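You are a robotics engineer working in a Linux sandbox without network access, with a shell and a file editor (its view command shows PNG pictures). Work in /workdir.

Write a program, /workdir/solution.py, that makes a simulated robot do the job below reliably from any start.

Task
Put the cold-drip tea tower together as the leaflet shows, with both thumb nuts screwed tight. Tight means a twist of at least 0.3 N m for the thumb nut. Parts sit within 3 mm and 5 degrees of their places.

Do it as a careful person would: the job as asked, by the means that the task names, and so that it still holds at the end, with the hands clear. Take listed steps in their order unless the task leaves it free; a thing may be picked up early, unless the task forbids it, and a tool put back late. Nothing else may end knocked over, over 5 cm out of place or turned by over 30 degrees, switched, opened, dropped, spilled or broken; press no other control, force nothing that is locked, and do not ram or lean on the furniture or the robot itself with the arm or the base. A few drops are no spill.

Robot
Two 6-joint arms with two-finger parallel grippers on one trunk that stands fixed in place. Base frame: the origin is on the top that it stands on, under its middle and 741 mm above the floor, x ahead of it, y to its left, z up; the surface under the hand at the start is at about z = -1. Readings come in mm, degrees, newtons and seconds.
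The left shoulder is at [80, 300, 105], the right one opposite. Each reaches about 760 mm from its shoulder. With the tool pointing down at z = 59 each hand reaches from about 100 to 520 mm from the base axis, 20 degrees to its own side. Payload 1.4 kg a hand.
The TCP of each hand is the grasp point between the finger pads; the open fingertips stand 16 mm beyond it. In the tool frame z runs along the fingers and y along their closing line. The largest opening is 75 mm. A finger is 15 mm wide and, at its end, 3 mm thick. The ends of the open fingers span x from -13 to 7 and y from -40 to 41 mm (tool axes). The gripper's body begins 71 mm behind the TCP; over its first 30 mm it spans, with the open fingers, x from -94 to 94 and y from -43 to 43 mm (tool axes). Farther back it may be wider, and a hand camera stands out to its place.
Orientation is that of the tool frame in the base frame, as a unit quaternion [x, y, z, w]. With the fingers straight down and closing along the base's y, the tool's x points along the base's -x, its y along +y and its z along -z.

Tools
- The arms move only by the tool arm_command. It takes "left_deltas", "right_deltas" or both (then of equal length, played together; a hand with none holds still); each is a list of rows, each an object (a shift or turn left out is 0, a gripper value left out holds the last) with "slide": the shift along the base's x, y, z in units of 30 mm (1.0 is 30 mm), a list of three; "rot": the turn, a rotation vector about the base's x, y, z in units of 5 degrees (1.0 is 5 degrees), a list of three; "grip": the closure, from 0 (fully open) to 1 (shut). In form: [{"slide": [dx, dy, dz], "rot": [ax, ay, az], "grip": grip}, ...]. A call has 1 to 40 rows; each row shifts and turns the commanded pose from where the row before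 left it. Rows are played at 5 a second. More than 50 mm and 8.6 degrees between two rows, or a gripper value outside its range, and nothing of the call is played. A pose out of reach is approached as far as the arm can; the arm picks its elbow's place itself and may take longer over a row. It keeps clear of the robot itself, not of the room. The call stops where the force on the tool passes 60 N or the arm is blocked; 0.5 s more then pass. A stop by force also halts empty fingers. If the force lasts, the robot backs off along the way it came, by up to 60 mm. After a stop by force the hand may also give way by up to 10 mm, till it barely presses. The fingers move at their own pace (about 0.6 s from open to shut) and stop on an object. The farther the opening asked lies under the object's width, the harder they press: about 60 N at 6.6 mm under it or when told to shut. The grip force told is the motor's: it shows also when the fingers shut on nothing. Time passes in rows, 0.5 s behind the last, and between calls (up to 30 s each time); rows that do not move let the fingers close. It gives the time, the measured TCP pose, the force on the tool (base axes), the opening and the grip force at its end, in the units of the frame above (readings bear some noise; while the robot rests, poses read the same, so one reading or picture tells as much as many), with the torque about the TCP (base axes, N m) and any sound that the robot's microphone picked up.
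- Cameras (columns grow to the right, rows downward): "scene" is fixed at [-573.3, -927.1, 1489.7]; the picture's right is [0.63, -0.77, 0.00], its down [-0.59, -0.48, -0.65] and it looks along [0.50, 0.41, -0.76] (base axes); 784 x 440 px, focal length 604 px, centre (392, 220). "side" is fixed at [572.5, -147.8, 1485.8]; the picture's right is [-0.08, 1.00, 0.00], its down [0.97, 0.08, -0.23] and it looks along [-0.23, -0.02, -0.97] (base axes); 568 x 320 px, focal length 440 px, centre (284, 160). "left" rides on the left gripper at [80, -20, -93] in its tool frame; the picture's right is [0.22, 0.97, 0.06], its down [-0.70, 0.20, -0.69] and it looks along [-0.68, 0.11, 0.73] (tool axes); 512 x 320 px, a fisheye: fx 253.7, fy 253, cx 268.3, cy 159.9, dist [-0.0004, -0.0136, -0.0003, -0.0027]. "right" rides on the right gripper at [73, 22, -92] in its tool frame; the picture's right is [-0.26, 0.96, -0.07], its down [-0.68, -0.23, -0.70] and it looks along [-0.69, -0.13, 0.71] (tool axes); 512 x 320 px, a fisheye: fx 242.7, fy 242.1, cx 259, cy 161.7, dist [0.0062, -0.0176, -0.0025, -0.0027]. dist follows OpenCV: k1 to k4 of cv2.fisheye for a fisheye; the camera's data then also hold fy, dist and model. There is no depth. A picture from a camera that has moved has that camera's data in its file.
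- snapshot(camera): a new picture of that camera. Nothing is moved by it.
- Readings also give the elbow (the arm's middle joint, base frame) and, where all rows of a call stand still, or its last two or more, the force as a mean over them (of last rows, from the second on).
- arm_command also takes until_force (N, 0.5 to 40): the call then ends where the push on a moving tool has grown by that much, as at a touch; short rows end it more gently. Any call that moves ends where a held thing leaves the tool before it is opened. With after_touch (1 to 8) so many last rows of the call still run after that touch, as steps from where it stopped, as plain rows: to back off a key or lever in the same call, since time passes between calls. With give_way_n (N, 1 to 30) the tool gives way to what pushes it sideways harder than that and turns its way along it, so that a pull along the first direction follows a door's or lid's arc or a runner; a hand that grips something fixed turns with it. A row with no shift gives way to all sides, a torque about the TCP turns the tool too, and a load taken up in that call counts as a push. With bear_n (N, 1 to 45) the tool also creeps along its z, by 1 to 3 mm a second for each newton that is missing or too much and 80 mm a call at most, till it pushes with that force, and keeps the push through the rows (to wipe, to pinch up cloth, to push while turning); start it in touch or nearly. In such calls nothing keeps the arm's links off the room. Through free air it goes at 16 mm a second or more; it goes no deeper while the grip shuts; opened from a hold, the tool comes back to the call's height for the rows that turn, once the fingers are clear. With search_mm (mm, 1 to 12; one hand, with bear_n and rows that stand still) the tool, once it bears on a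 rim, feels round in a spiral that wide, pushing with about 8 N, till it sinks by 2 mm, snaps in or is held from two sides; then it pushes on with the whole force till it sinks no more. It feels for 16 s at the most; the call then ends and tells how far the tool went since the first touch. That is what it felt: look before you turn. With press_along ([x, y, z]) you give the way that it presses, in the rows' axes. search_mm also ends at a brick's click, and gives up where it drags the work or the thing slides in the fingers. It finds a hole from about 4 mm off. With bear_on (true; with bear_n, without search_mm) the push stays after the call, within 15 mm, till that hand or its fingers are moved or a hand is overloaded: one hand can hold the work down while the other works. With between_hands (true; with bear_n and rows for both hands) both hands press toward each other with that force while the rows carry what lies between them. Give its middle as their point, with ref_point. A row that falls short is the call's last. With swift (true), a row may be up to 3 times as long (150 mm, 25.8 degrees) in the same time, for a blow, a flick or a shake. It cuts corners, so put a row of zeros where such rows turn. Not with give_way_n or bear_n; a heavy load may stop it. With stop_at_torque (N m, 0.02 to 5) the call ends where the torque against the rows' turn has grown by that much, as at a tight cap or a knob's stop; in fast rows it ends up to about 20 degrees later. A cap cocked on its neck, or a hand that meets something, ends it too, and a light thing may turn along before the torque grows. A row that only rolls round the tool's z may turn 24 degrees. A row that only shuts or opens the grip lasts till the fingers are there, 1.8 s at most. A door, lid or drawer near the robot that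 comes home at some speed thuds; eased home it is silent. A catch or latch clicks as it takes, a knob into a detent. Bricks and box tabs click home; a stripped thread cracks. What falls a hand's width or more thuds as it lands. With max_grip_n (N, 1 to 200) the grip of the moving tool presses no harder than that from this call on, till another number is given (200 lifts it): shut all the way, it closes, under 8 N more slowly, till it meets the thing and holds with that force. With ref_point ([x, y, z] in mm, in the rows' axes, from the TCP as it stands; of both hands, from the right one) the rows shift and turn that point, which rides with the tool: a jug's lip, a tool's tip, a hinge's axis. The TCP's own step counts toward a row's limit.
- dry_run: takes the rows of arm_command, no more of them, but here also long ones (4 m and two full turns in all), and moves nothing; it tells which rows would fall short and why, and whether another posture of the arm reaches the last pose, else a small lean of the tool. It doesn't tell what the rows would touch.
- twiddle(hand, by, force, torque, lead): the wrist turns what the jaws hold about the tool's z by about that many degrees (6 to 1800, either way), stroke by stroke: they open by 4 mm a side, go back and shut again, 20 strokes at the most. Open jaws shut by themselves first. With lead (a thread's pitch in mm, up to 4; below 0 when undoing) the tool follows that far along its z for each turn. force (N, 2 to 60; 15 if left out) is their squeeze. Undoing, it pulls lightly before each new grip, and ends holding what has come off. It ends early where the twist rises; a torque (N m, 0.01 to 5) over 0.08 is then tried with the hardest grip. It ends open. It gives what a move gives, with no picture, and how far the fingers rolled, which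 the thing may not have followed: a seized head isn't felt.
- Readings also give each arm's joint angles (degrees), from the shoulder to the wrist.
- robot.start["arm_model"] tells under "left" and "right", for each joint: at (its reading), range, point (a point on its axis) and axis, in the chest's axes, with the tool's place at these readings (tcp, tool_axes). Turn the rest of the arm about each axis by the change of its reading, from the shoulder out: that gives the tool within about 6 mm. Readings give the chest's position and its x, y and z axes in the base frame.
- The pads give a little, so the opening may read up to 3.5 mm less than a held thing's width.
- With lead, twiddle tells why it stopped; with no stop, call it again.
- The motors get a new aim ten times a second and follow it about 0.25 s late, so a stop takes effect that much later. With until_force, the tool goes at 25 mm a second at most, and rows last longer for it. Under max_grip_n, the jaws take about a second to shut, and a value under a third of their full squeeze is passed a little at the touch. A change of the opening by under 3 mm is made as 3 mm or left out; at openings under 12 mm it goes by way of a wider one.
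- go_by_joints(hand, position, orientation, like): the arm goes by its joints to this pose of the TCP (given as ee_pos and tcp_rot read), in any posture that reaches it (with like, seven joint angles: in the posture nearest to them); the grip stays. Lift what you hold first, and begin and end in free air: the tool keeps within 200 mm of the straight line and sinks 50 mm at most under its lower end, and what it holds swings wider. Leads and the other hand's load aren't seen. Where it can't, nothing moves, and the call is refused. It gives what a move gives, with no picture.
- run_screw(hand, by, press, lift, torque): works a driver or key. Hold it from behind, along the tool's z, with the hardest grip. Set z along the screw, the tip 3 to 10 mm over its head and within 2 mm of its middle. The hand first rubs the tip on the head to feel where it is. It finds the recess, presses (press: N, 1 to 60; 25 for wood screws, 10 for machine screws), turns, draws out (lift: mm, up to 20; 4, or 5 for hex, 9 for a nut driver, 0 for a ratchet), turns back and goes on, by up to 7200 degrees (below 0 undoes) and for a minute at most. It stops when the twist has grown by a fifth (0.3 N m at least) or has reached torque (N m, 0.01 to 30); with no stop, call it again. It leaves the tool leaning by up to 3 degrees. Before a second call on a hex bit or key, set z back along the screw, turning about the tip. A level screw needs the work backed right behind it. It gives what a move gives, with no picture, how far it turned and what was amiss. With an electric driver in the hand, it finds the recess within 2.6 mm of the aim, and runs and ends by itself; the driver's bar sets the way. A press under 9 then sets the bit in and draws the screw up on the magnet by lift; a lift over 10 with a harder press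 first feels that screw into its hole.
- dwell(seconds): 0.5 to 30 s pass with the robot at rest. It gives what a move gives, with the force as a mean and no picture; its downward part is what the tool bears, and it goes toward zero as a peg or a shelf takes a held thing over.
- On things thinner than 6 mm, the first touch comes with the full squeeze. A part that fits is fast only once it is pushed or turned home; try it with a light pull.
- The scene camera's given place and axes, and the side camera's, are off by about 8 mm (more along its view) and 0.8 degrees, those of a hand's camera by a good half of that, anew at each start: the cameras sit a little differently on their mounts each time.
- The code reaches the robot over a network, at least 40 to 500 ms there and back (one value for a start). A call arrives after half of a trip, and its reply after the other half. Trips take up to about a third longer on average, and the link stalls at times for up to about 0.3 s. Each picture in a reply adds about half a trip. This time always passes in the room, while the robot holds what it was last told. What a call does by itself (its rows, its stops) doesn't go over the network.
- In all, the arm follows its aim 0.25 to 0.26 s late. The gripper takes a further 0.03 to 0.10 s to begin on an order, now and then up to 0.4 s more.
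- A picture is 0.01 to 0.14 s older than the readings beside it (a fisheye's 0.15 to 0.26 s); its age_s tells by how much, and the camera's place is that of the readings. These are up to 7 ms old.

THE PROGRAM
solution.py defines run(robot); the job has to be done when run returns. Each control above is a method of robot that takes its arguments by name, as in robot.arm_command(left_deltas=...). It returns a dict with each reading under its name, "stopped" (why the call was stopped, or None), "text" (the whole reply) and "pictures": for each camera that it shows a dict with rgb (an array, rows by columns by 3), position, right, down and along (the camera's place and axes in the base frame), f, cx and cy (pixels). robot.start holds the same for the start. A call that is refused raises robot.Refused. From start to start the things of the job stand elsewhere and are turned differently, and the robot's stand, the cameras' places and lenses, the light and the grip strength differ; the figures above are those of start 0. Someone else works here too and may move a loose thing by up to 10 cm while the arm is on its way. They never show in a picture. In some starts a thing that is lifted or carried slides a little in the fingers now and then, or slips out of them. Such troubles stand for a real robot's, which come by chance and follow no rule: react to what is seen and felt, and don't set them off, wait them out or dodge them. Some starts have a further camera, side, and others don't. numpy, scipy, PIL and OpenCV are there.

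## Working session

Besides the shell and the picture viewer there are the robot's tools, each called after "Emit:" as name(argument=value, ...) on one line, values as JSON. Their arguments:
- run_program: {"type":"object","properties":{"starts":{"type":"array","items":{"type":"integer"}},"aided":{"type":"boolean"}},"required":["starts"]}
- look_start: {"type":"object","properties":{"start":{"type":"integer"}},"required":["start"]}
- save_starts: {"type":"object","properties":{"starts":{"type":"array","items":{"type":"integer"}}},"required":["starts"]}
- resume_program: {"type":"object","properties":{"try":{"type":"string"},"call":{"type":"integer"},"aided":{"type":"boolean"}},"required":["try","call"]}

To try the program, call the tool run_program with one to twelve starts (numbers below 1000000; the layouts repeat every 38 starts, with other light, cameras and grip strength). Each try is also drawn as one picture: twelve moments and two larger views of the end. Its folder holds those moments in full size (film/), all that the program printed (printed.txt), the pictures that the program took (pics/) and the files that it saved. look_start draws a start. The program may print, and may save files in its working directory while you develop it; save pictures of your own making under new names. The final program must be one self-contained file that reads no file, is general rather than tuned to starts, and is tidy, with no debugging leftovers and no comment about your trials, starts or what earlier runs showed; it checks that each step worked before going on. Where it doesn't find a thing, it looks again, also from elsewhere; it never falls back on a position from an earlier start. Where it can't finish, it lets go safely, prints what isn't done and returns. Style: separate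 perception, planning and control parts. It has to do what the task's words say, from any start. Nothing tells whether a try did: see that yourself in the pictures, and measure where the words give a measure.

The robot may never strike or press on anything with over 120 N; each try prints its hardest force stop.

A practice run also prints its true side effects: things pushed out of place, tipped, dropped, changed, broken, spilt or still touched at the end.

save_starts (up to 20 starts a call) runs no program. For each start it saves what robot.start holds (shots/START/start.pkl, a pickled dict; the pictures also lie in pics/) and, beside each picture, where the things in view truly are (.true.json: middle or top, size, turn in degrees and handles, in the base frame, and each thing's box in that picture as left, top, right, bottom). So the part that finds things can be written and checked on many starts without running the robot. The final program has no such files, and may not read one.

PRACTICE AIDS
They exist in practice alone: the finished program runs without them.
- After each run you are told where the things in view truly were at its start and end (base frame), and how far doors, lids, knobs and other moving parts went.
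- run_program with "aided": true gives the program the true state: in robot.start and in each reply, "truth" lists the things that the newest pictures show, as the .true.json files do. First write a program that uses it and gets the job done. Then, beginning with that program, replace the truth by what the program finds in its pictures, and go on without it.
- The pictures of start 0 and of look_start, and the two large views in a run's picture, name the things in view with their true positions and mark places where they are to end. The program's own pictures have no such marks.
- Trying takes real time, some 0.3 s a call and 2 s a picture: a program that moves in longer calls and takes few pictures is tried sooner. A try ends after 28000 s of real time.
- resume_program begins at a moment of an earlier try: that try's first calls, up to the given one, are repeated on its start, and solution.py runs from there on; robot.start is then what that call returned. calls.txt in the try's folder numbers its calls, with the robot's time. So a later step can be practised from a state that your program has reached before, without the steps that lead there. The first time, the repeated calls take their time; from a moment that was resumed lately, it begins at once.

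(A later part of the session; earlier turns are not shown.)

```bash
cd /workdir; cat src/f_tracking.py src/s_control.py
```

```text
# =============================================================================
# Perception: fitting the belief to the edges in a picture
# =============================================================================

FINGERS = "fingers"
Edges = collections.namedtuple("Edges", "points tangents outward stuffs")


class Match(collections.namedtuple("Match", "share length")):
    """How well a thing's edges were found (1 is as usual), and how many pixels of them were in view."""

    @property
    def seen(self):
        return self.length > 25 and self.share > 0.56

    @property
    def missed(self):
        return self.length > 50 and self.share < 0.45

    @staticmethod
    def pooled(matches):
        length = sum(match.length for match in matches)
        return Match(sum(match.share * match.length for match in matches) / max(length, 1), length)


def polyline(corners):
    """Evenly spaced points on a line of corners, with their tangents."""
    rows = []
    for a, b in zip(corners, corners[1:]):
        count = max(int(norm(b - a) / SPACING), 1)
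        rows += [(*(a + (i + 0.5) / count * (b - a)), *unit(b - a)) for i in range(count)]
    return np.split(np.array(rows), 2, axis=1)


def past_the_hand(lens, mount, gap, points):
    """Which points, given in the camera's frame, are in the picture and not behind fingers or palm."""
    mask = np.ones(lens.size[::-1], np.uint8)
    finger = polyline(np.r_[FINGER_OUTLINE, [[1, 28, -76], [-94, 3, -62], [-94, 3, -50]], FINGER_OUTLINE[:1]])[0]
    side = max(gap / 2 + 28, 46)
    palm = polyline(np.array([[3, -side, -62], [3, side, -62], [3, side, -160], [3, -side, -160],
                              [3, -side, -62]]))[0]
    for outline in np.split(both_fingers(finger, gap), 2) + [palm]:
        cv2.fillPoly(mask, [np.int32(lens.project(apply(inverse(mount), outline)).round())], 0)
    mask = cv2.erode(mask, cv2.getStructuringElement(cv2.MORPH_ELLIPSE, (7, 7)))
    pixels = lens.project(points)
    return lens.shows(pixels) & (sample(mask, pixels) > 0)


class View:
    """A hand camera's picture together with the arms' joints and openings at that moment."""

    def __init__(self, hand, lens, joints, gaps, picture=None):
        self.hand, self.lens, self.joints, self.gaps, self.picture = hand, lens, joints, gaps, picture
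        self.matches, self.table = {}, None

    def match(self, thing):
        return self.matches.get(thing, Match(0, 0))

    def camera(self, belief):
        return belief.tool(self.hand, self.joints[self.hand]) @ belief.mount(self.hand)

    def poses(self, belief, things):
        """The poses of things in the camera's frame, each with its scale."""
        back, tool = inverse(self.camera(belief)), inverse(belief.mount(self.hand))

        def relative(thing):
            if thing == FINGERS:
                return tool, 1 + 0 * belief.scale
            if thing.carrier == self.hand:
                return tool @ belief.local(thing), belief.scale
            return back @ belief.frame(thing, self.joints), belief.scale

        return {thing: relative(thing) for thing in things}

    def unblocked(self, belief, points):
        """Which points, given in the camera's frame, are in view and not behind the robot."""
        other = other_hand(self.hand)
        links = belief.links(other, self.joints[other])
        spheres = np.r_[TRUNK_BODY, arm_body(belief.links(self.hand, self.joints[self.hand]))[:13],
                        arm_body(links), moved(links[-1], hand_body(self.gaps[other], belief.mount(other)))]
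        spheres = moved(inverse(self.camera(belief)), spheres) + [0, 0, 0, 2]
        free = past_the_hand(self.lens, belief.mount(self.hand), self.gaps[self.hand], points)
        along = unit(points[free]) @ spheres[:, :3].T
        crossed = (norm(spheres[:, :3]) ** 2 - along ** 2 < spheres[:, 3] ** 2) & (along > 0)
        free[free] = ~(crossed & (along < norm(points[free])[:, None] + spheres[:, 3] / 2)).any(1)
        return free

    def finger_edges(self):
        points, tangents = polyline(FINGER_OUTLINE[:-1])
        points, tangents = both_fingers(points, self.gaps[self.hand]), both_fingers(tangents, 0)
        return Edges(points, tangents, 0 * tangents, np.full(len(points), RUBBER))

    def edges(self, belief, things):
        """The edges of these things that should show in the picture."""
        if things == [FINGERS]:
            return {FINGERS: self.finger_edges()}
        poses = self.poses(belief, belief.parts)
        backs = {part: inverse(frame) / scale for part, (frame, scale) in poses.items()}
        outlines = [Edges(*part.shape.outline(backs[part][:3, 3])) for part in things]
        owner = np.repeat(np.arange(len(things)), [len(edges.points) for edges in outlines])
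        points = np.concatenate([apply(poses[part][0], edges.points * belief.scale)
                                 for part, edges in zip(things, outlines)])
        shown = self.unblocked(belief, points)
        for part, back in backs.items():
            own = owner == (things.index(part) if part in things else -1)
            for chosen, swell in ((shown & own, -0.4), (shown & ~own, 0.5)):
                if chosen.any():
                    shown[chosen] = ~part.shape.hides(back[:3, 3], apply(back, points[chosen]), swell)
        return {part: Edges(*(column[shown[owner == i]] for column in edges))
                for i, (part, edges) in enumerate(zip(things, outlines)) if shown[owner == i].sum() > 5}


class Trace:
    """A thing's edges in a picture, and how they move with its pose and scale."""

    def __init__(self, lens, frame, scale, edges):
        arms = edges.points @ frame[:3, :3].T
        points = frame[:3, 3] + scale * arms
        self.stuffs, self.pixels = edges.stuffs, lens.project(points)
        rate = (lens.project(points[:, None] + 0.01 * np.eye(3)) - self.pixels[:, None]).swapaxes(1, 2) * 100
        self.rates = np.concatenate([rate, np.cross(scale * arms[:, None], rate), rate @ arms[..., None]], 2)
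        along = (rate @ (edges.tangents @ frame[:3, :3].T)[..., None])[..., 0]
        self.normals = unit(along)[:, ::-1] * [1, -1]
        out = (rate @ (edges.outward @ frame[:3, :3].T)[..., None])[..., 0]
        self.normals *= np.where((self.normals * out).sum(1) < 0, -1, 1)[:, None]
        self.weights = np.minimum(norm(along), 1.5) * np.where(self.stuffs == GLASS, 0.25, 1)
        self.across = (self.normals[..., None] * self.rates).sum(1)
        self.widths = WIRE * norm(self.across[:, :3]) * (self.stuffs == RING)
        x, y = self.normals.T
        self.lines = np.c_[x * x - y * y, 2 * x * y]

    def measure(self, picture, reach):
        self.offsets, clear = picture.find_edges(self.pixels, self.normals, self.widths, reach)
        lines = sample(picture.smooth_lines(1), self.pixels + self.offsets[:, None] * self.normals)
        self.clear = clear * np.clip(2 * (unit(lines) * self.lines).sum(1) - 0.4, 0, 1)
        return self

    def match(self, clarity):
        found = self.weights * self.clear * (np.abs(self.offsets) < 1.2)
        return Match(found.sum() / self.weights.sum() / clarity, SPACING * self.weights.sum())

    def evidence(self, step, reach):
        """Normal equations for pose and scale, allowing for a common shift and swell of the edges."""
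        weights = self.weights * self.clear / (1 + ((self.offsets - self.across @ step) * 3 / reach) ** 2)
        rows = np.c_[self.across, self.offsets, self.normals, self.stuffs != CREASE]
        square = rows.T @ (rows * weights[:, None])
        bias = square[8:, 8:] + np.diag(np.array([0.12, 0.12, 0.2]) ** -2)
        square = square[:8, :8] - square[:8, 8:] @ np.linalg.solve(bias, square[8:, :8])
        return square[:7, :7], square[:7, 7]


def pose_rates(view, belief, things):
    """How each thing's pose in the camera's frame, and its scale, change with the state."""
    tiny = 1e-6
    many = belief.variant(belief.state + tiny * np.eye(len(belief.state) + 1)[:, 1:])
    rates = {}
    for thing, (frames, scales) in view.poses(many, things).items():
        spin = frames[1:, :3, :3] @ frames[0, :3, :3].T
        rates[thing] = np.c_[frames[1:, :3, 3] - frames[0, :3, 3], spin[:, [2, 0, 1], [1, 2, 0]],
                             scales[1:] - scales[0]].T / tiny
    return rates


def traces_of(view, belief, edges):
    return {thing: Trace(view.lens, *placed, edges[thing])
            for thing, placed in view.poses(belief, edges).items()}


def coarse_search(view, belief, edges, rng):
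    """The belief's variant that lays the edges best on the picture's lines, by random search."""
    traces, rates = traces_of(view, belief, edges), pose_rates(view, belief, edges)
    pixels, lines, weights = (np.concatenate([getattr(trace, name) for trace in traces.values()])
                              for name in ("pixels", "lines", "weights"))
    chosen = np.searchsorted(np.cumsum(weights), (np.arange(200) + 0.5) / 200 * weights.sum())
    pixels, lines = pixels[chosen], lines[chosen].astype(np.float32)
    motion = np.concatenate([traces[thing].rates @ rates[thing] for thing in traces])[chosen].reshape(400, -1)
    power, modes = np.linalg.eigh(motion @ belief.covariance @ motion.T)
    wide = power > 200 * 0.7 ** 2
    if power[-1] < 200 * 1.2 ** 2:
        return belief
    root, modes = np.sqrt(power[wide]), modes[:, wide]
    sweep, best = root / np.sqrt(200), np.zeros((1, len(root)))
    radius, count = 1.2 * sweep[-1], int(np.clip(200 * sweep[-1], 500, 4000))
    while radius > 0.5:
        tries = best[rng.integers(len(best), size=count)]
        tries = np.r_[best, tries + rng.normal(size=tries.shape) * np.minimum(radius / sweep, 1.2)]
        spots = pixels + ((tries * root) @ modes.T).reshape(-1, 200, 2)
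        width = int(np.clip(round(radius * 0.7), 1, 4))
        agree = (sample(view.picture.smooth_lines(width), spots) * lines).sum(2)
        merit = (agree * view.lens.shows(spots, 1)).mean(1) * (0.6 + 0.4 * width) - 0.004 * norm(tries) ** 2
        best, radius, count = tries[np.argsort(-merit)[:25]], radius * 0.65, max(count * 2 // 3, 500)
    return belief.variant(belief.state + belief.covariance @ motion.T @ modes @ (best[0] / root))


def refine(view, prior, guess, things):
    """Iterated Kalman update from a nearby guess; gives the new belief and each thing's match."""
    edges = view.edges(guess, things)
    if not edges:
        return prior, {}
    size = len(prior.state)
    for reach in (4, 2.6, 1.7):
        traces = {thing: trace.measure(view.picture, reach)
                  for thing, trace in traces_of(view, guess, edges).items()}
        rates, state = pose_rates(view, guess, edges), guess.state
        for _ in range(3):
            square, pull = np.zeros((size, size)), np.zeros(size)
            for thing, rate in rates.items():
                own_square, own_pull = traces[thing].evidence(rate @ (state - guess.state), reach)
                square, pull = square + rate.T @ own_square @ rate, pull + rate.T @ own_pull
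            covariance = np.linalg.solve(np.eye(size) + prior.covariance @ square, prior.covariance)
            state = prior.state + covariance @ (pull + square @ (guess.state - prior.state))
        guess = prior.variant(state, (covariance + covariance.T) / 2)
    return guess, {thing: trace.measure(view.picture, 2).match(0.7 if thing == FINGERS else CLARITY[thing.kind])
                   for thing, trace in traces_of(view, guess, edges).items()}


class Tracker:
    """Keeps the belief in step with the pictures."""

    CREPT = np.array([0.2, 0.05, 0.2, 0.1 * DEG, 0.4 * DEG, 0.1 * DEG])
    SLID = np.array([4, 0.5, 4, 1.5 * DEG, 6 * DEG, 1.5 * DEG])
    SWUNG = np.array([3, 0.5, 3, 1.5 * DEG, 20 * DEG, 1.5 * DEG])
    CAUGHT = np.array([2, 2, 4, 3 * DEG, 3 * DEG, 0.5 * DEG])

    def __init__(self, belief):
        self.belief, self.rng = belief, np.random.default_rng(0)

    def fit(self, view, things):
        """Fits things together, and learns from those that are seen."""
        view.matches.update(dict.fromkeys(things, Match(0, 0)))
        edges = view.edges(self.belief, things) if things else {}
        if not edges:
            return
        guess = coarse_search(view, self.belief, edges, self.rng)
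        guess, matches = refine(view, self.belief, guess, things)
        view.matches.update(matches)
        seen = [thing for thing, match in matches.items() if match.seen]
        if seen and len(seen) < len(matches):
            guess, matches = refine(view, self.belief, guess, seen)
            view.matches.update(matches)
        if seen:
            self.belief.adopt(guess)

    def changes(self, view, part):
        """What may have happened to a part, the likeliest first: a shift, a spread and its pivot."""
        belief = self.belief
        if part.carrier in HANDS:
            down = -belief.tool(part.carrier, view.joints[part.carrier])[2, :3] * [1, 0, 1]
            slides = [(depth * down, self.SLID, PAD) for depth in (0, 8, 16, 24, 32)]
            return [(0, self.CREPT, PAD), *slides, (0, self.SWUNG, PAD)]
        if part.carrier == TABLE:
            return [(0, spread, None) for spread in (np.zeros(6), on_table(3, 2 * DEG), on_table(12, 6 * DEG))]
        rises = [4, 12] + [THREAD_START * belief.scale - part.local[2, 3]] * (part.kind in ("shelf", "sleeve"))
        return [(0, np.zeros(6), None)] + [(rise * EZ, self.CAUGHT, None) for rise in rises]

    def follow(self, view, part):
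        """Fits a part with what it carries, taking a change for true only if it fits clearly better."""
        belief, best = self.belief, None
        group, before = [each for each in belief.parts if part in (each, each.carrier)], belief.saved()
        for shift, spread, pivot in self.changes(view, part):
            belief.restore(before)
            part.local = shifted(part.local, shift)
            belief.loosen(part, spread, pivot)
            self.fit(view, group)
            match = Match.pooled([view.match(each) for each in group])
            if best is None or (match.share > max(best[0].share + 0.15, 0.7) and match.length > 80):
                best = match, belief.saved(), dict(view.matches)
            if best[0].share > 0.85 or best[0].length < 80:
                break
        belief.restore(best[1])
        view.matches = best[2]

    def update(self, view, unsure=()):
        """Fits the parts that lie about, then the tower and each held or unsure part."""
        belief = self.belief
        single = [part for part in belief.parts if part is belief.base or part.carrier in HANDS or part in unsure]
        self.fit(view, [part for part in belief.parts if part.carrier == TABLE and part not in single])
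        for part in single:
            self.follow(view, part)
        for part in belief.parts:
            part.misses = 0 if view.match(part).seen else part.misses + view.match(part).missed


# =============================================================================
# Control: moving the arms and taking pictures
# =============================================================================

class Arm:
    """Moves one arm to true poses, making up for the lag of its soft joints."""

    LAG = np.array([0.1, 0.1, 0.08, 0.2, 0.25, 0.25]) * DEG
    MOST_ROWS = 40

    def __init__(self, robot, belief, hand):
        self.robot, self.belief, self.hand, self.model = robot, belief, hand, belief.models[hand]
        self.reply, self.command = robot.start, self.model.rest
        self.read_joints, self.slack, self.lag = self.model.rest_joints, 0.0, np.zeros(6)

    @property
    def joints(self):
        return self.read_joints + self.slack * np.eye(6)[0]

    @property
    def tool(self):
        return self.belief.tool(self.hand, self.joints)

    @property
    def gap(self):
        return self.reply[self.hand + "_finger_gap"]

    @property
    def twist(self):
        """The torque against a clockwise turn, seen from above."""
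        return self.reply[self.hand + "_moment"][2]

    def note(self, tool, passed=()):
        """Takes in a pose as read; the first joint, which bears no weight, trails within its play."""
        q = self.model.solve(tool)[0]
        for change in np.diff([self.read_joints[0], *passed, q[0]]):
            self.slack = np.clip(self.slack - change, -ArmModel.PLAY[0], ArmModel.PLAY[0])
        self.belief.arm_moved(self.hand, joint_distance(q, self.read_joints))
        self.read_joints = q

    def send(self, rows, passed=(), **options):
        """Plays rows and tells whether all of them ran."""
        try:
            self.reply = self.robot.arm_command(**{self.hand + "_deltas": rows}, **options)
        except self.robot.Refused as refusal:
            self.command = read_pose(self.reply, self.hand)
            raise Trouble(f"the robot refused a move: {refusal}") from refusal
        self.note(read_pose(self.reply, self.hand), passed)
        if self.reply["stopped"] or "out of reach" in self.reply["text"]:
            self.command, self.lag = read_pose(self.reply, self.hand), np.zeros(6)
            return False
        return True

    def rests_freely(self):
        """An arm in free air shows where its command lies, which a stop of either arm may have changed."""
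        step = step_between(self.command, self.model.tool(self.read_joints + self.lag))
        self.command = nudged(self.command, step * (0.3 if norm(step[:3]) + 200 * norm(step[3:]) < 7 else 0.9))

    def play(self, joints, **options):
        """Passes through postures, one a row, and tells whether it got to the last."""
        bias = self.model.solve(self.command)[0] - self.joints - self.lag
        bias, before, aims = np.clip(bias, -1.5 * DEG, 1.5 * DEG), self.joints, []
        for q in joints:
            self.lag = np.clip(self.lag + 0.7 * (q - before), -self.LAG, self.LAG)
            bias, before = bias * np.exp(-joint_distance(q, before) / 60), q
            aims.append(q + self.lag + bias)
        rows, command = [], self.command
        for aim in self.model.tool(aims):
            step, command = step_between(command, aim), aim
            count = 1 + int(max(norm(step[:3]) / 49, norm(step[3:]) / (8.5 * DEG)))
            rows += count * [{"slide": (step[:3] / count / 30).tolist(), "rot": (step[3:] / count / (5 * DEG)).tolist()}]
        self.command = command
        return all(self.send(rows[i:i + self.MOST_ROWS], joints[i:i + self.MOST_ROWS - 1, 0], **options)
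                   for i in range(0, len(rows), self.MOST_ROWS))

    def glide(self, goal, pace=5.0, **options):
        """Moves the tool in a straight line and tells whether it got there."""
        start = self.tool
        step = step_between(start, goal)
        count = 1 + int(max(norm(step[:3]), 100 * norm(step[3:])) / pace)
        return self.trace(nudged(start, np.outer(np.arange(1, count + 1) / count, step)), **options)

    def trace(self, tools, **options):
        joints, room = self.belief.joints_for(self.hand, tools)
        if room.min() < min(self.belief.joints_for(self.hand, self.tool)[1], 0) - 2 * DEG:
            raise Trouble(f"a move is out of the {self.hand} arm's reach")
        return self.play(joints, **options)

    def settle(self, goal, tolerance, point=PAD, tries=4):
        """Corrects the pose until a point of the tool reads within a tolerance of its goal."""
        for _ in range(tries):
            if norm((apply(self.tool, point) - apply(goal, point)) * [1, 1, 0.4]) < tolerance:
                break
            self.glide(nudged(self.tool, 0.75 * step_between(self.tool, goal)))

    def open_to(self, gap):
        self.send([{"grip": float(np.clip(1 - gap / 75, 0, 1))}])

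    def shut(self, squeeze):
        self.send([{"grip": 1.0}], max_grip_n=squeeze)


class Rig:
    """Both arms and their cameras, with all that is known about the scene."""

    SETTLING_TIME = 0.4

    def __init__(self, robot):
        self.robot, self.belief = robot, Belief(robot.start)
        self.tracker, self.heaps = Tracker(self.belief), {"room": unknown_room()}
        self.arms = {hand: Arm(robot, self.belief, hand) for hand in HANDS}
        self.lenses = {hand: Lens(robot.start["pictures"][hand]) for hand in HANDS}
        self.finger_looks = dict.fromkeys(HANDS, 4)

    @property
    def joints(self):
        return {hand: arm.joints for hand, arm in self.arms.items()}

    def frame(self, part):
        return self.belief.frame(part, self.joints)

    def held(self, hand):
        return next((part for part in self.belief.kit if part.carrier == hand), None)

    def nearest_hand(self, part):
        return min(HANDS, key=lambda hand: norm((self.arms[hand].tool - self.frame(part))[:3, 3]))

    def workspace(self, hand):
        return Workspace(self.belief, list(self.heaps.values()), hand, self.joints)

    def planner(self, variety=0):
        return Planner([self.workspace(hand).with_other(parked(other_hand(hand))) for hand in HANDS], variety)

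    def go(self, hand, goal):
        """Takes an arm, with what it holds, to a posture."""
        arm, part = self.arms[hand], self.held(hand)
        if joint_distance(arm.joints, goal) < 12:
            return
        load = moved(self.belief.local(part), part.shape.body * self.belief.scale) if part else None
        path = self.workspace(hand).path(arm.joints, goal, arm.gap, load)
        if path is None:
            raise Trouble(f"there is no clear way for the {hand} arm")
        if not arm.play(path):
            raise Trouble(f"the {hand} arm was stopped on its way: {arm.reply['stopped']}")
        arm.rests_freely()

    def reach(self, hand, tool):
        q, room = self.belief.joints_for(hand, tool)
        if room < -1 * DEG:
            raise Trouble(f"a pose is out of the {hand} arm's reach")
        self.go(hand, q)

    def park(self, hand):
        self.go(hand, parked(hand))

    def withdraw(self, hand):
        """Takes open fingers away from what they stand at, by the clearest straight way."""
        arm, space = self.arms[hand], self.workspace(hand)
        ways = np.array(ways_out(arm.tool))
        tools = shifted(arm.tool, np.r_[ways, (ways[:1] + ways[1:]) / 2][:, None] * np.linspace(0.2, 1.8, 9)[:, None])
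        q, room = self.belief.joints_for(hand, tools)
        margins = space.margins(q.reshape(-1, 6), arm.gap) + [0, 0, 0, 0, 20, 20]
        margins = margins.min(1).reshape(room.shape)
        merit = 3 * np.minimum.accumulate(margins, 1).clip(None, 4) + margins.clip(None, 20) + 0.1 * np.arange(9)
        reached = np.minimum.accumulate(room, 1) > min(self.belief.joints_for(hand, arm.tool)[1] - 0.5 * DEG, 0)
        if reached.any() and margins[:, 0].min() < 25:
            arm.glide(tools[reached][merit[reached].argmax()])

    def view(self, hand, picture=None):
        return View(hand, self.lenses[hand], self.joints, {name: arm.gap for name, arm in self.arms.items()}, picture)

    def look(self, hand, unsure=()):
        """Takes a picture and brings the belief up to date with it."""
        time.sleep(self.SETTLING_TIME)
        arm, shot = self.arms[hand], self.robot.snapshot(camera=hand)["pictures"][hand]
        arm.note(camera_pose(shot) @ inverse(arm.model.bracket))
        view = self.view(hand, Picture(shot["rgb"]))
        if self.finger_looks[hand]:
            self.tracker.fit(view, [FINGERS])
            self.finger_looks[hand] -= int(view.match(FINGERS).seen)
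        self.tracker.update(view, unsure)
        return view
```

```bash
cd /workdir; cat src/t_scout.py src/u_handling.py
```

```text
# =============================================================================
# Control: looking round
# =============================================================================

class Gone(Trouble):
    """A part is not where it was believed to be."""

    def __init__(self, part):
        super().__init__(f"the {part.kind} is not where it was")
        self.part = part


class Lost(Trouble):
    """A part has been looked for everywhere in vain."""


class Scout:
    """Takes the hand cameras over the table to find the parts and the free room."""

    WHOLE_TABLE = grid((30, -700), (660, 720), 45).reshape(-1, 3)
    TALLEST_PART = 105.0

    def __init__(self, rig):
        self.rig, self.belief, self.tracker = rig, rig.belief, rig.tracker
        self.views, self.region, self.rng = [], True, np.random.default_rng(0)

    def sweep(self, hand, spots, most, least_gain, views, unsure=()):
        """Takes pictures of spots from new places for as long as they add enough to the given views."""
        rig, views = self.rig, list(views)
        if not len(spots):
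            return
        rig.park(other_hand(hand))
        viewpoints = Viewpoints(rig.workspace(hand), rig.view(hand), self.rng)
        for _ in range(most):
            posture, gain = viewpoints.best(spots, views, rig.joints[hand])
            if gain < least_gain:
                break
            rig.go(hand, posture)
            views.append(rig.look(hand, unsure))
            self.views.append(views[-1])

    def sweep_both(self, spots, most, least_gain, border=0.0):
        for hand in sorted(HANDS, key=lambda hand: -joint_distance(self.rig.joints[hand], parked(hand))):
            own = spots[:, 1] * (1 if hand == "left" else -1) >= -border
            self.sweep(hand, spots[own], most, least_gain, self.views)

    def finder(self):
        return Finder(self.tracker, self.views, self.region)

    def survey(self):
        """Finds the base from high up, then the other parts from nearer by."""
        rig, belief = self.rig, self.belief
        for hand, arm in rig.arms.items():
            self.tracker.fit(rig.view(hand, Picture(rig.robot.start["pictures"][hand]["rgb"])), [FINGERS])
            arm.trace(rising(belief, hand, arm.joints), until_force=25)
            rig.park(hand)
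        for most in (6, 3, 3):
            self.sweep_both(self.WHOLE_TABLE, most, 0, border=120)
            self.finder().locate([belief.base])
            if belief.base.located:
                break
        else:
            raise Trouble("the tower's base is nowhere to be seen")
        for hand in HANDS[::-1]:
            slab = apply(rig.frame(belief.base), grid((-120, -70), (120, 70), 35).reshape(-1, 3) + SLAB_TOP * EZ)
            self.sweep(hand, slab, 3, 0.12 * len(slab), [view for view in self.views if view.hand == hand])
        rig.heaps["unseen parts"] = Heap(True, self.TALLEST_PART, self.TALLEST_PART)
        for attempt in range(4):
            if attempt:
                self.sweep_open_ground(self.WHOLE_TABLE, 3)
            if self.search(belief.kit[1:], fallen=attempt > 1, measure_room=True):
                break
        else:
            raise Trouble("not to be seen: " + ", ".join(part.kind for part in belief.kit if not part.located))
        self.review()
        rig.heaps, self.views = {"room": measured_room(self.finder(), 30)}, []

    def sweep_open_ground(self, area, most):
        area = area[(at_cells(self.rig.heaps["room"].side, area) > -60) & (area[:, 0] > 0)]
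        self.sweep_both(area, most, 0.08 * len(area) * (not self.views), border=100)

    def search(self, parts, fallen, measure_room=False):
        """Looks closer at whatever covers the table, and tells whether the parts were found."""
        small = [part for part in parts if part.shape.radius < 50]
        finder = self.finder()
        finder.locate([part for part in parts if part not in small and not part.located])
        if measure_room:
            self.rig.heaps["room"] = measured_room(finder, 50)
        for part in small:
            part.carrier = None
        sites = [frame[:3, 3] for frame in self.finder().guesses("nut")[:len(small)]]
        sites += [part.local[:3, 3] for part in parts if part.located and part.kind == "board"]
        around = np.r_[np.c_[arc(45)[::28, :2], np.zeros(6)], [[0, 0, 95]]]
        self.sweep_both((np.reshape(sites, (-1, 1, 3)) + around).reshape(-1, 3), 5, 0.2 * len(around))
        self.finder().locate([part for part in parts if part not in small and not part.located])
        self.finder().locate(small, fallen)
        return all(part.located for part in parts)

    def confirm(self, hand, part):
        """Looks at a part from up to three new places, until it shows."""
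        spots, self.views = apply(self.rig.frame(part), part.shape.body[:, :3] * self.belief.scale), []
        for _ in range(3):
            self.sweep(hand, spots, 1, 0, self.views, [part])
            if any(view.match(part).seen for view in self.views):
                return
        if Match.pooled([view.match(part) for view in self.views]).missed:
            raise Gone(part)

    def check_neighbours(self, hand, part):
        """Makes sure of the parts around one, as far as they did not show in the last pictures."""
        for other in self.belief.parts:
            near = norm((self.rig.frame(other) - self.rig.frame(part))[:3, 3]) < 170 + part.shape.radius
            if near and other.carrier == TABLE and other.misses:
                self.confirm(hand, other)

    def find_again(self, part, last_seen):
        """Looks in ever wider circles round the pose from which a part has gone."""
        rig, belief, centre = self.rig, self.belief, last_seen[:2, 3]
        parts, part.carrier = [part], None
        away, height = norm(CELLS[..., :2] - centre), 350 if part is belief.base else self.TALLEST_PART
        rig.heaps["unseen parts"], self.views = Heap(away < 130 + part.shape.radius, height, height), []
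        try:
            for reach in np.array([130, 130, 260, 500]) + part.shape.radius:
                self.region = away < 1.3 * reach
                self.sweep_open_ground(grid(centre - reach, centre + reach, reach / 4).reshape(-1, 3), 3)
                for other in belief.parts:
                    together = {part.kind, other.kind} <= {"board", "sleeve"} and other.carrier == TABLE
                    if together and Match.pooled([view.match(other) for view in self.views]).missed:
                        parts, other.carrier = parts + [other], None
                if self.search(parts, fallen=True):
                    break
            else:
                raise Lost(f"the {part.kind} is nowhere to be seen")
        finally:
            del rig.heaps["unseen parts"], self.views[:]
        if part is belief.base and part.local[:3, 0] @ last_seen[:3, 0] < 0:
            part.local = part.local @ upright((0, 0, 0), np.pi)
        self.study(part)

    def study(self, part):
        """Decides how a nut lies from close by, since its two ends look alike from afar."""
        rig, hand, views = self.rig, self.rig.nearest_hand(part), []
        if part.kind != "nut":
            return
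        rig.park(other_hand(hand))
        spot = apply(rig.frame(part), part.shape.middle) * [1, 1, 0]
        for tool in close_views(rig.workspace(hand), spot, rig.arms[hand].gap):
            rig.reach(hand, tool)
            views.append(rig.look(hand))
        if views:
            Finder(self.tracker, views).reconsider(part)

    def review(self):
        """Goes through all views once more, now that it is known what they show."""
        belief = self.belief
        belief.covariance = np.diag(belief.SPREAD ** 2) / 4
        for part in belief.parts:
            belief.loosen(part, on_table(2, 1 * DEG))
        for view in self.views[::-1]:
            belief.arm_moved(view.hand, np.inf)
            self.tracker.fit(view, belief.parts)
        for hand in HANDS:
            for view in [view for view in self.views if view.hand == hand][-4:]:
                self.tracker.fit(view, [FINGERS])


# =============================================================================
# Control: picking, placing, and screwing
# =============================================================================

class Handler:
    """Carries out planned transfers under the hand's own camera."""

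    GRASPED = np.array([0.8, 0.5, 0.8, 0.7 * DEG, 2 * DEG, 0.7 * DEG])
    SEATED = np.array([0.8, 0.8, 1.5, 1 * DEG, 1 * DEG, 0.5 * DEG])

    def __init__(self, rig, scout):
        self.rig, self.belief, self.scout = rig, rig.belief, scout

    def grips(self, hand, kind):
        """Whether the fingers stand as far apart as they do on this kind of part."""
        return -6 < self.rig.arms[hand].gap - HANDLES[kind].width * self.belief.scale < 6

    def easy_over(self, hand, tool, heights):
        """The first of some poses over one at which the arm is at ease."""
        tools = shifted(tool, np.outer(heights, EZ))
        strain = self.rig.workspace(hand).strain(tools, self.rig.arms[hand].gap)
        return tools[np.append(strain[:-1] < 1.5, True).argmax()]

    def find(self, hand, part):
        """Looks at a part that the hand is coming to, and tells whether it shows."""
        before = self.rig.frame(part)
        self.belief.loosen(part, on_table(1, 0.5 * DEG))
        match = self.rig.look(hand, [part]).match(part)
        if match.missed:
            raise Gone(part)
        if norm((self.rig.frame(part) - before)[:3, 3]) > 10:
            raise Trouble(f"the {part.kind} has shifted")
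        return match.seen

    def grasp(self, plan):
        rig, belief, hand, part = self.rig, self.belief, plan.hand, plan.part
        arm, held = rig.arms[hand], inverse(rig.frame(part)) @ plan.grasp
        rig.park(other_hand(hand))
        arm.open_to(opening(part.kind, belief.scale, 20))
        rig.reach(hand, self.easy_over(hand, backed(plan.grasp, STAND_OFF), (60, 30, 0)))
        seen = self.find(hand, part)
        self.scout.check_neighbours(hand, part)
        rig.reach(hand, backed(rig.frame(part) @ held, STAND_OFF))
        for distance in (30, 0):
            if not arm.glide(backed(rig.frame(part) @ held, distance), until_force=20):
                raise Trouble(f"the hand met something near the {part.kind}")
            seen |= self.find(hand, part)
        if not seen:
            raise Gone(part)
        arm.settle(rig.frame(part) @ held, 0.8)
        arm.shut(HANDLES[part.kind].squeeze)
        if not self.grips(hand, part.kind):
            arm.open_to(opening(part.kind, belief.scale, 20))
            raise Trouble(f"the fingers did not close properly on the {part.kind}")
        frame, across = rig.frame(part), arm.tool[:3, 1]
        frame = shifted(frame, across * ((arm.tool - frame @ held)[:3, 3] @ across))
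        belief.put(part, hand, frame, np.zeros(6), rig.joints)
        belief.loosen(part, self.GRASPED * (3 if part.kind == "shelf" else 1), PAD)

    def pick(self, plan):
        """Takes a part and lifts it straight up, clear of its peg and its neighbours."""
        self.grasp(plan)
        arm, start = self.rig.arms[plan.hand], self.rig.frame(plan.part)[2, 3]
        for _ in range(2):
            short = LIFT + start - self.rig.frame(plan.part)[2, 3]
            if short > 8:
                arm.glide(self.easy_over(plan.hand, arm.tool, short + np.array([50, 25, 0])), 6)
                self.watch(plan.hand)

    def watch(self, hand):
        """Looks how the held part sits now."""
        part = self.rig.held(hand)
        if not self.grips(hand, part.kind):
            raise Trouble(f"the {part.kind} has slipped")
        self.rig.look(hand)

    def place(self, hand, site):
        """Brings the held part down on a site and lets go of it."""
        rig, part = self.rig, self.rig.held(hand)
        strain, release = plan_release(rig.workspace(hand), part, site)
        if not np.isfinite(strain):
            raise Trouble(f"the {part.kind} cannot be put in place as it is held")
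        rig.reach(hand, self.easy_over(hand, release, site.drop + np.array([35, 22, HOVER])))
        self.fit(hand, site, release[:3, :3])

    def fit(self, hand, site, rotation):
        fitting = Fitting(self, hand, site, rotation)
        try:
            fitting.enter()
            if fitting.part.kind == "press":
                fitting.lower(4)
                fitting.line_up(4)
            fitting.lower(-1)
        except Trouble:
            if self.grips(hand, fitting.part.kind):
                fitting.back_out()
                raise
            if not fitting.entered:
                raise
        self.let_go(hand, site)

    def reseat(self, plan):
        """Takes hold of a part that has caught on the way to its seat, and brings it home."""
        self.grasp(plan)
        self.fit(plan.hand, plan.site, plan.grasp[:3, :3])

    def let_go(self, hand, site):
        rig, belief, part = self.rig, self.belief, self.rig.held(hand)
        frame, seat = rig.frame(part), site.frame(belief)
        rig.arms[hand].open_to(opening(part.kind, belief.scale, 14))
        if site.carrier == TABLE:
            belief.put(part, TABLE, shifted(seat, (frame - seat)[:3, 3] * [1, 1, 0]), on_table(2, 1.5 * DEG))
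        else:
            belief.put(part, site.carrier, seat, self.SEATED)
            belief.loosen(belief.base, on_table(0.5, 0.3 * DEG))
        rig.withdraw(hand)
        if not rig.look(hand, [part]).match(part).seen:
            self.scout.confirm(hand, part)

    def set_down(self, hand):
        """Puts the held part on a free place of the table."""
        space, part = self.rig.workspace(hand), self.rig.held(hand)
        sites = free_sites(space, part, Planner.MIDDLE + (150 if hand == "left" else -150) * EY)
        costs = np.array([plan_release(space, part, site)[0] + 9 * has_fallen(site.local) for site in sites])
        if not np.isfinite(costs).any():
            raise Trouble(f"there is no room to put the {part.kind} down")
        site = sites[np.argmin(costs + np.linspace(0, 2, len(sites)))]
        release = plan_release(space, part, site)[1]
        self.rig.reach(hand, self.easy_over(hand, release, (45, 25, HOVER)))
        self.rig.arms[hand].glide(release, 2.5, until_force=20)
        self.let_go(hand, site)
        self.scout.study(part)

    def take_post(self, plan, squeeze):
        rig, belief, arm = self.rig, self.belief, self.rig.arms[plan.hand]
        held = inverse(rig.frame(belief.base)) @ plan.tool
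        rig.park(other_hand(plan.hand))
        arm.open_to(opening("base", belief.scale, 20))
        rig.reach(plan.hand, shifted(plan.tool, plan.way_out))
        for share in (0.4, 0):
            self.find(plan.hand, belief.base)
            if not arm.glide(shifted(rig.frame(belief.base) @ held, share * plan.way_out), until_force=20):
                raise Trouble("the hand met something near the post")
        self.find(plan.hand, belief.base)
        arm.settle(rig.frame(belief.base) @ held, 0.7)
        arm.shut(squeeze)
        belief.loosen(belief.base, on_table(1, 0.5 * DEG))
        if not self.grips(plan.hand, "base"):
            self.leave_post(plan)
            raise Trouble("the fingers did not close properly on the post")

    def leave_post(self, plan):
        arm = self.rig.arms[plan.hand]
        arm.open_to(opening("base", self.belief.scale, 20))
        arm.glide(shifted(arm.tool, plan.way_out))
        self.belief.loosen(self.belief.base, on_table(1, 0.5 * DEG))
        self.rig.look(plan.hand)

    def drag_base(self, plan, shift):
        """Slides the tower over the table by one of its posts."""
        belief, arm = self.belief, self.rig.arms[plan.hand]
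        self.take_post(plan, 200)
        start = arm.tool
        try:
            for share in (0.5, 1):
                before = arm.tool
                arm.glide(shifted(start, share * shift), 2, until_force=35)
                belief.base.local = shifted(belief.base.local, (arm.tool - before)[:3, 3] * [1, 1, 0])
                belief.loosen(belief.base, on_table(3, 2 * DEG))
                self.rig.look(plan.hand)
        finally:
            self.leave_post(plan)


class Fitting:
    """Lines a held part up with its site and lowers it, looking after each move."""

    PROBE = 6.0

    def __init__(self, handler, hand, site, rotation):
        self.handler, self.rig, self.belief = handler, handler.rig, handler.belief
        self.hand, self.arm, self.part = hand, self.rig.arms[hand], self.rig.held(hand)
        self.site, self.rotation = site, rotation
        self.aside, self.entered = np.zeros(3), False

    def tool_at(self, height):
        goal = shifted(self.site.frame(self.belief), self.aside + height * EZ)
        return tool_for(self.part, self.belief.local(self.part), goal, self.rotation)

    def misfit(self):
        """How far the part's foot, or each hole of a shelf, is from its place."""
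        frame, goal = self.rig.frame(self.part), self.site.frame(self.belief)
        points = np.outer([-ROD_X, ROD_X] if self.part.kind == "shelf" else [0], EX) * self.belief.scale
        return apply(frame, points) - apply(goal, points * np.sign(frame[:3, 0] @ goal[:3, 0])) - self.aside

    @property
    def height(self):
        return self.misfit()[:, 2].mean()

    def look(self, touching):
        if touching and self.site.carrier != TABLE:
            self.belief.loosen(self.belief.base, on_table(1.2, 0.6 * DEG))
        self.handler.watch(self.hand)

    def move(self, height, pace, **options):
        """Takes the part to a height over its place, and tells how much higher it has stayed."""
        self.arm.glide(self.tool_at(height), pace, **options)
        self.look(height < self.site.drop)
        return self.misfit()[:, 2].max() - height

    def line_up(self, height):
        site = self.site
        for _ in range(6):
            self.arm.glide(self.tool_at(height), 3, until_force=20)
            self.arm.settle(self.tool_at(height), site.tolerance, self.belief.local(self.part)[:3, 3])
            self.handler.watch(self.hand)
            if norm(self.misfit()[:, :2]).max() < site.tolerance:
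                break

    def enter(self):
        """Tries the part on its guide, and a little to the side if it does not go in."""
        self.handler.watch(self.hand)
        depth = min(self.PROBE, self.site.drop)
        self.entered = self.misfit()[:, 2].max() < self.site.drop - self.PROBE
        asides = [0 * EX, 0 * EX, EX, -EX, EY, -EY]
        while not self.entered:
            if not asides:
                raise Trouble(f"the {self.part.kind} does not go in")
            self.aside = 1.5 * asides.pop(0)
            self.line_up(self.site.drop + 4.5)
            self.entered = not depth or self.move(self.site.drop - depth, 1.5, until_force=20) < depth - 2.5
        self.aside = np.zeros(3)

    def wiggle(self):
        """Circles under a light push, so that the part slips off a ledge."""
        angle = np.arange(0, 720, 45) * DEG
        steps = np.c_[1.5 * np.cos(angle), 1.5 * np.sin(angle), np.zeros((len(angle), 3)), DEG * np.sin(1.5 * angle)]
        self.arm.trace(nudged(self.tool_at(self.height - 3), steps), until_force=25)
        self.look(True)

    def lower(self, floor):
        """Slides the part down to a height over its seat, working it loose where it sticks."""
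        snags = 0
        while self.height > floor + 2.5:
            height = self.height - 40 if self.height > 48 else floor
            if self.move(height, 4 if height > floor else 2.5, until_force=20) > 5:
                snags += 1
                if snags > 4:
                    raise Trouble(f"the {self.part.kind} sticks above its seat")
                self.move(self.height + 3, 2)
                if snags > 1:
                    self.wiggle()
            elif height == floor:
                break

    def back_out(self):
        """Lifts the part straight off its guide."""
        for _ in range(3):
            short = self.site.drop + HOVER - self.misfit()[:, 2].min()
            if short > HOVER / 2:
                self.arm.glide(shifted(self.arm.tool, short * EZ), 4, until_force=25)
                self.look(True)


class Screwer:
    """Turns a thumb nut stroke by stroke; as a context it brings the hand to the nut and away again."""

    RISING, TIGHT, ENOUGH = 0.24, 0.5, 0.42
    FREE_THREAD, WHOLE_THREAD = 4.7 * 360 * DEG, 9 * 360 * DEG

    def __init__(self, handler, nut, stroke):
        self.handler, self.rig, self.belief = handler, handler.rig, handler.belief
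        self.nut, self.stroke, self.arm = nut, stroke, handler.rig.arms[stroke.hand]
        self.gap, self.sweep, self.twists = opening("nut", self.belief.scale, 13), stroke.first - stroke.last, []
        self.home = self.centre = self.lead = np.zeros(3)

    def __enter__(self):
        self.arm.open_to(self.gap)
        self.rig.reach(self.stroke.hand, self.tools(np.pi, 20)[0])
        self.look()
        self.arm.glide(self.tools(np.pi)[0], 3, until_force=20)
        return self

    def __exit__(self, *trouble):
        self.arm.open_to(self.gap)
        self.rig.withdraw(self.stroke.hand)
        self.look()

    @property
    def height(self):
        return self.belief.local(self.nut)[2, 3] - UPPER_DECK * self.belief.scale

    def tools(self, spacing, lift=0.0):
        stroke, centre = self.stroke, self.rig.frame(self.nut)[:3, 3] + NUT_GRIP + lift * EZ
        return np.array([hold(centre + share * self.lead, stroke.first - share * self.sweep, stroke.tilt)
                         for share in np.linspace(0, 1, 2 + int(self.sweep / spacing))])

    def look(self):
        self.belief.loosen(self.nut, np.array([0, 0, 0.5, 0, 0, 0]))
        self.belief.loosen(self.belief.base, on_table(0.8, 0.4 * DEG))
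        self.rig.look(self.stroke.hand)

    def grip(self):
        self.look()
        self.arm.settle(self.tools(np.pi)[0], 1.1)
        self.arm.shut(200)
        if not self.handler.grips(self.stroke.hand, "nut"):
            raise Trouble("the fingers did not close properly on the nut")

    def turn_freely(self):
        """One quick stroke; tells whether the nut still runs easily."""
        if not self.arm.trace(self.tools(8 * DEG)[1:], stop_at_torque=0.2):
            return False
        self.nut.local = shifted(self.nut.local, -np.clip(self.height, 0, PITCH * self.sweep / (2 * np.pi)) * EZ)
        return self.arm.twist < self.RISING

    def turn_with_feeling(self):
        """One stroke in small steps; tells whether the twist has stayed at that of a tight nut."""
        for tool in self.tools(5 * DEG)[1:]:
            self.arm.trace(tool[None])
            self.twists.append(self.arm.twist)
            if sum(self.twists[-3:]) > 3 * self.TIGHT:
                return True
        return sum(twist > self.ENOUGH for twist in self.twists[-40:]) >= 6

    def swing_back(self):
        self.arm.open_to(self.gap)
        tools = self.tools(8 * DEG)
        nearest = (tools[:, :3, :3] * self.arm.tool[:3, :3]).sum((1, 2)).argmax()
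        self.arm.trace(tools[nearest::-1])

    def counter_walking(self, turned):
        """Leads the strokes against the way the tower walks under them, and tells how far it has come."""
        before, self.centre = self.centre, self.rig.frame(self.nut)[:3, 3] * [1, 1, 0]
        if not turned:
            self.home = before = self.centre
        self.lead = np.clip(self.lead - 0.6 * (self.centre - before) - 0.15 * (self.centre - self.home), -4, 4)
        return norm(self.centre - self.home)

    def run_down(self):
        """Spins the nut down most of its thread, short of the shelf."""
        for stroke in range(int(self.FREE_THREAD * self.belief.scale / self.sweep)):
            if stroke:
                self.swing_back()
            self.grip()
            if self.counter_walking(stroke > 0) > 12 or not self.turn_freely():
                break

    def tighten(self):
        """Turns the nut until it is tight; the other hand has to hold the tower."""
        easy = True
        for _ in range(int(self.WHOLE_THREAD / self.sweep)):
            self.grip()
            if easy:
                easy = self.turn_freely()
            elif self.turn_with_feeling():
                if self.height > 2.2:
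                    raise Trouble("the nut binds above the shelf")
                return
            else:
                easy = max(self.twists[-4:]) < self.RISING
            self.swing_back()
        raise Trouble("the nut does not get tight")
```

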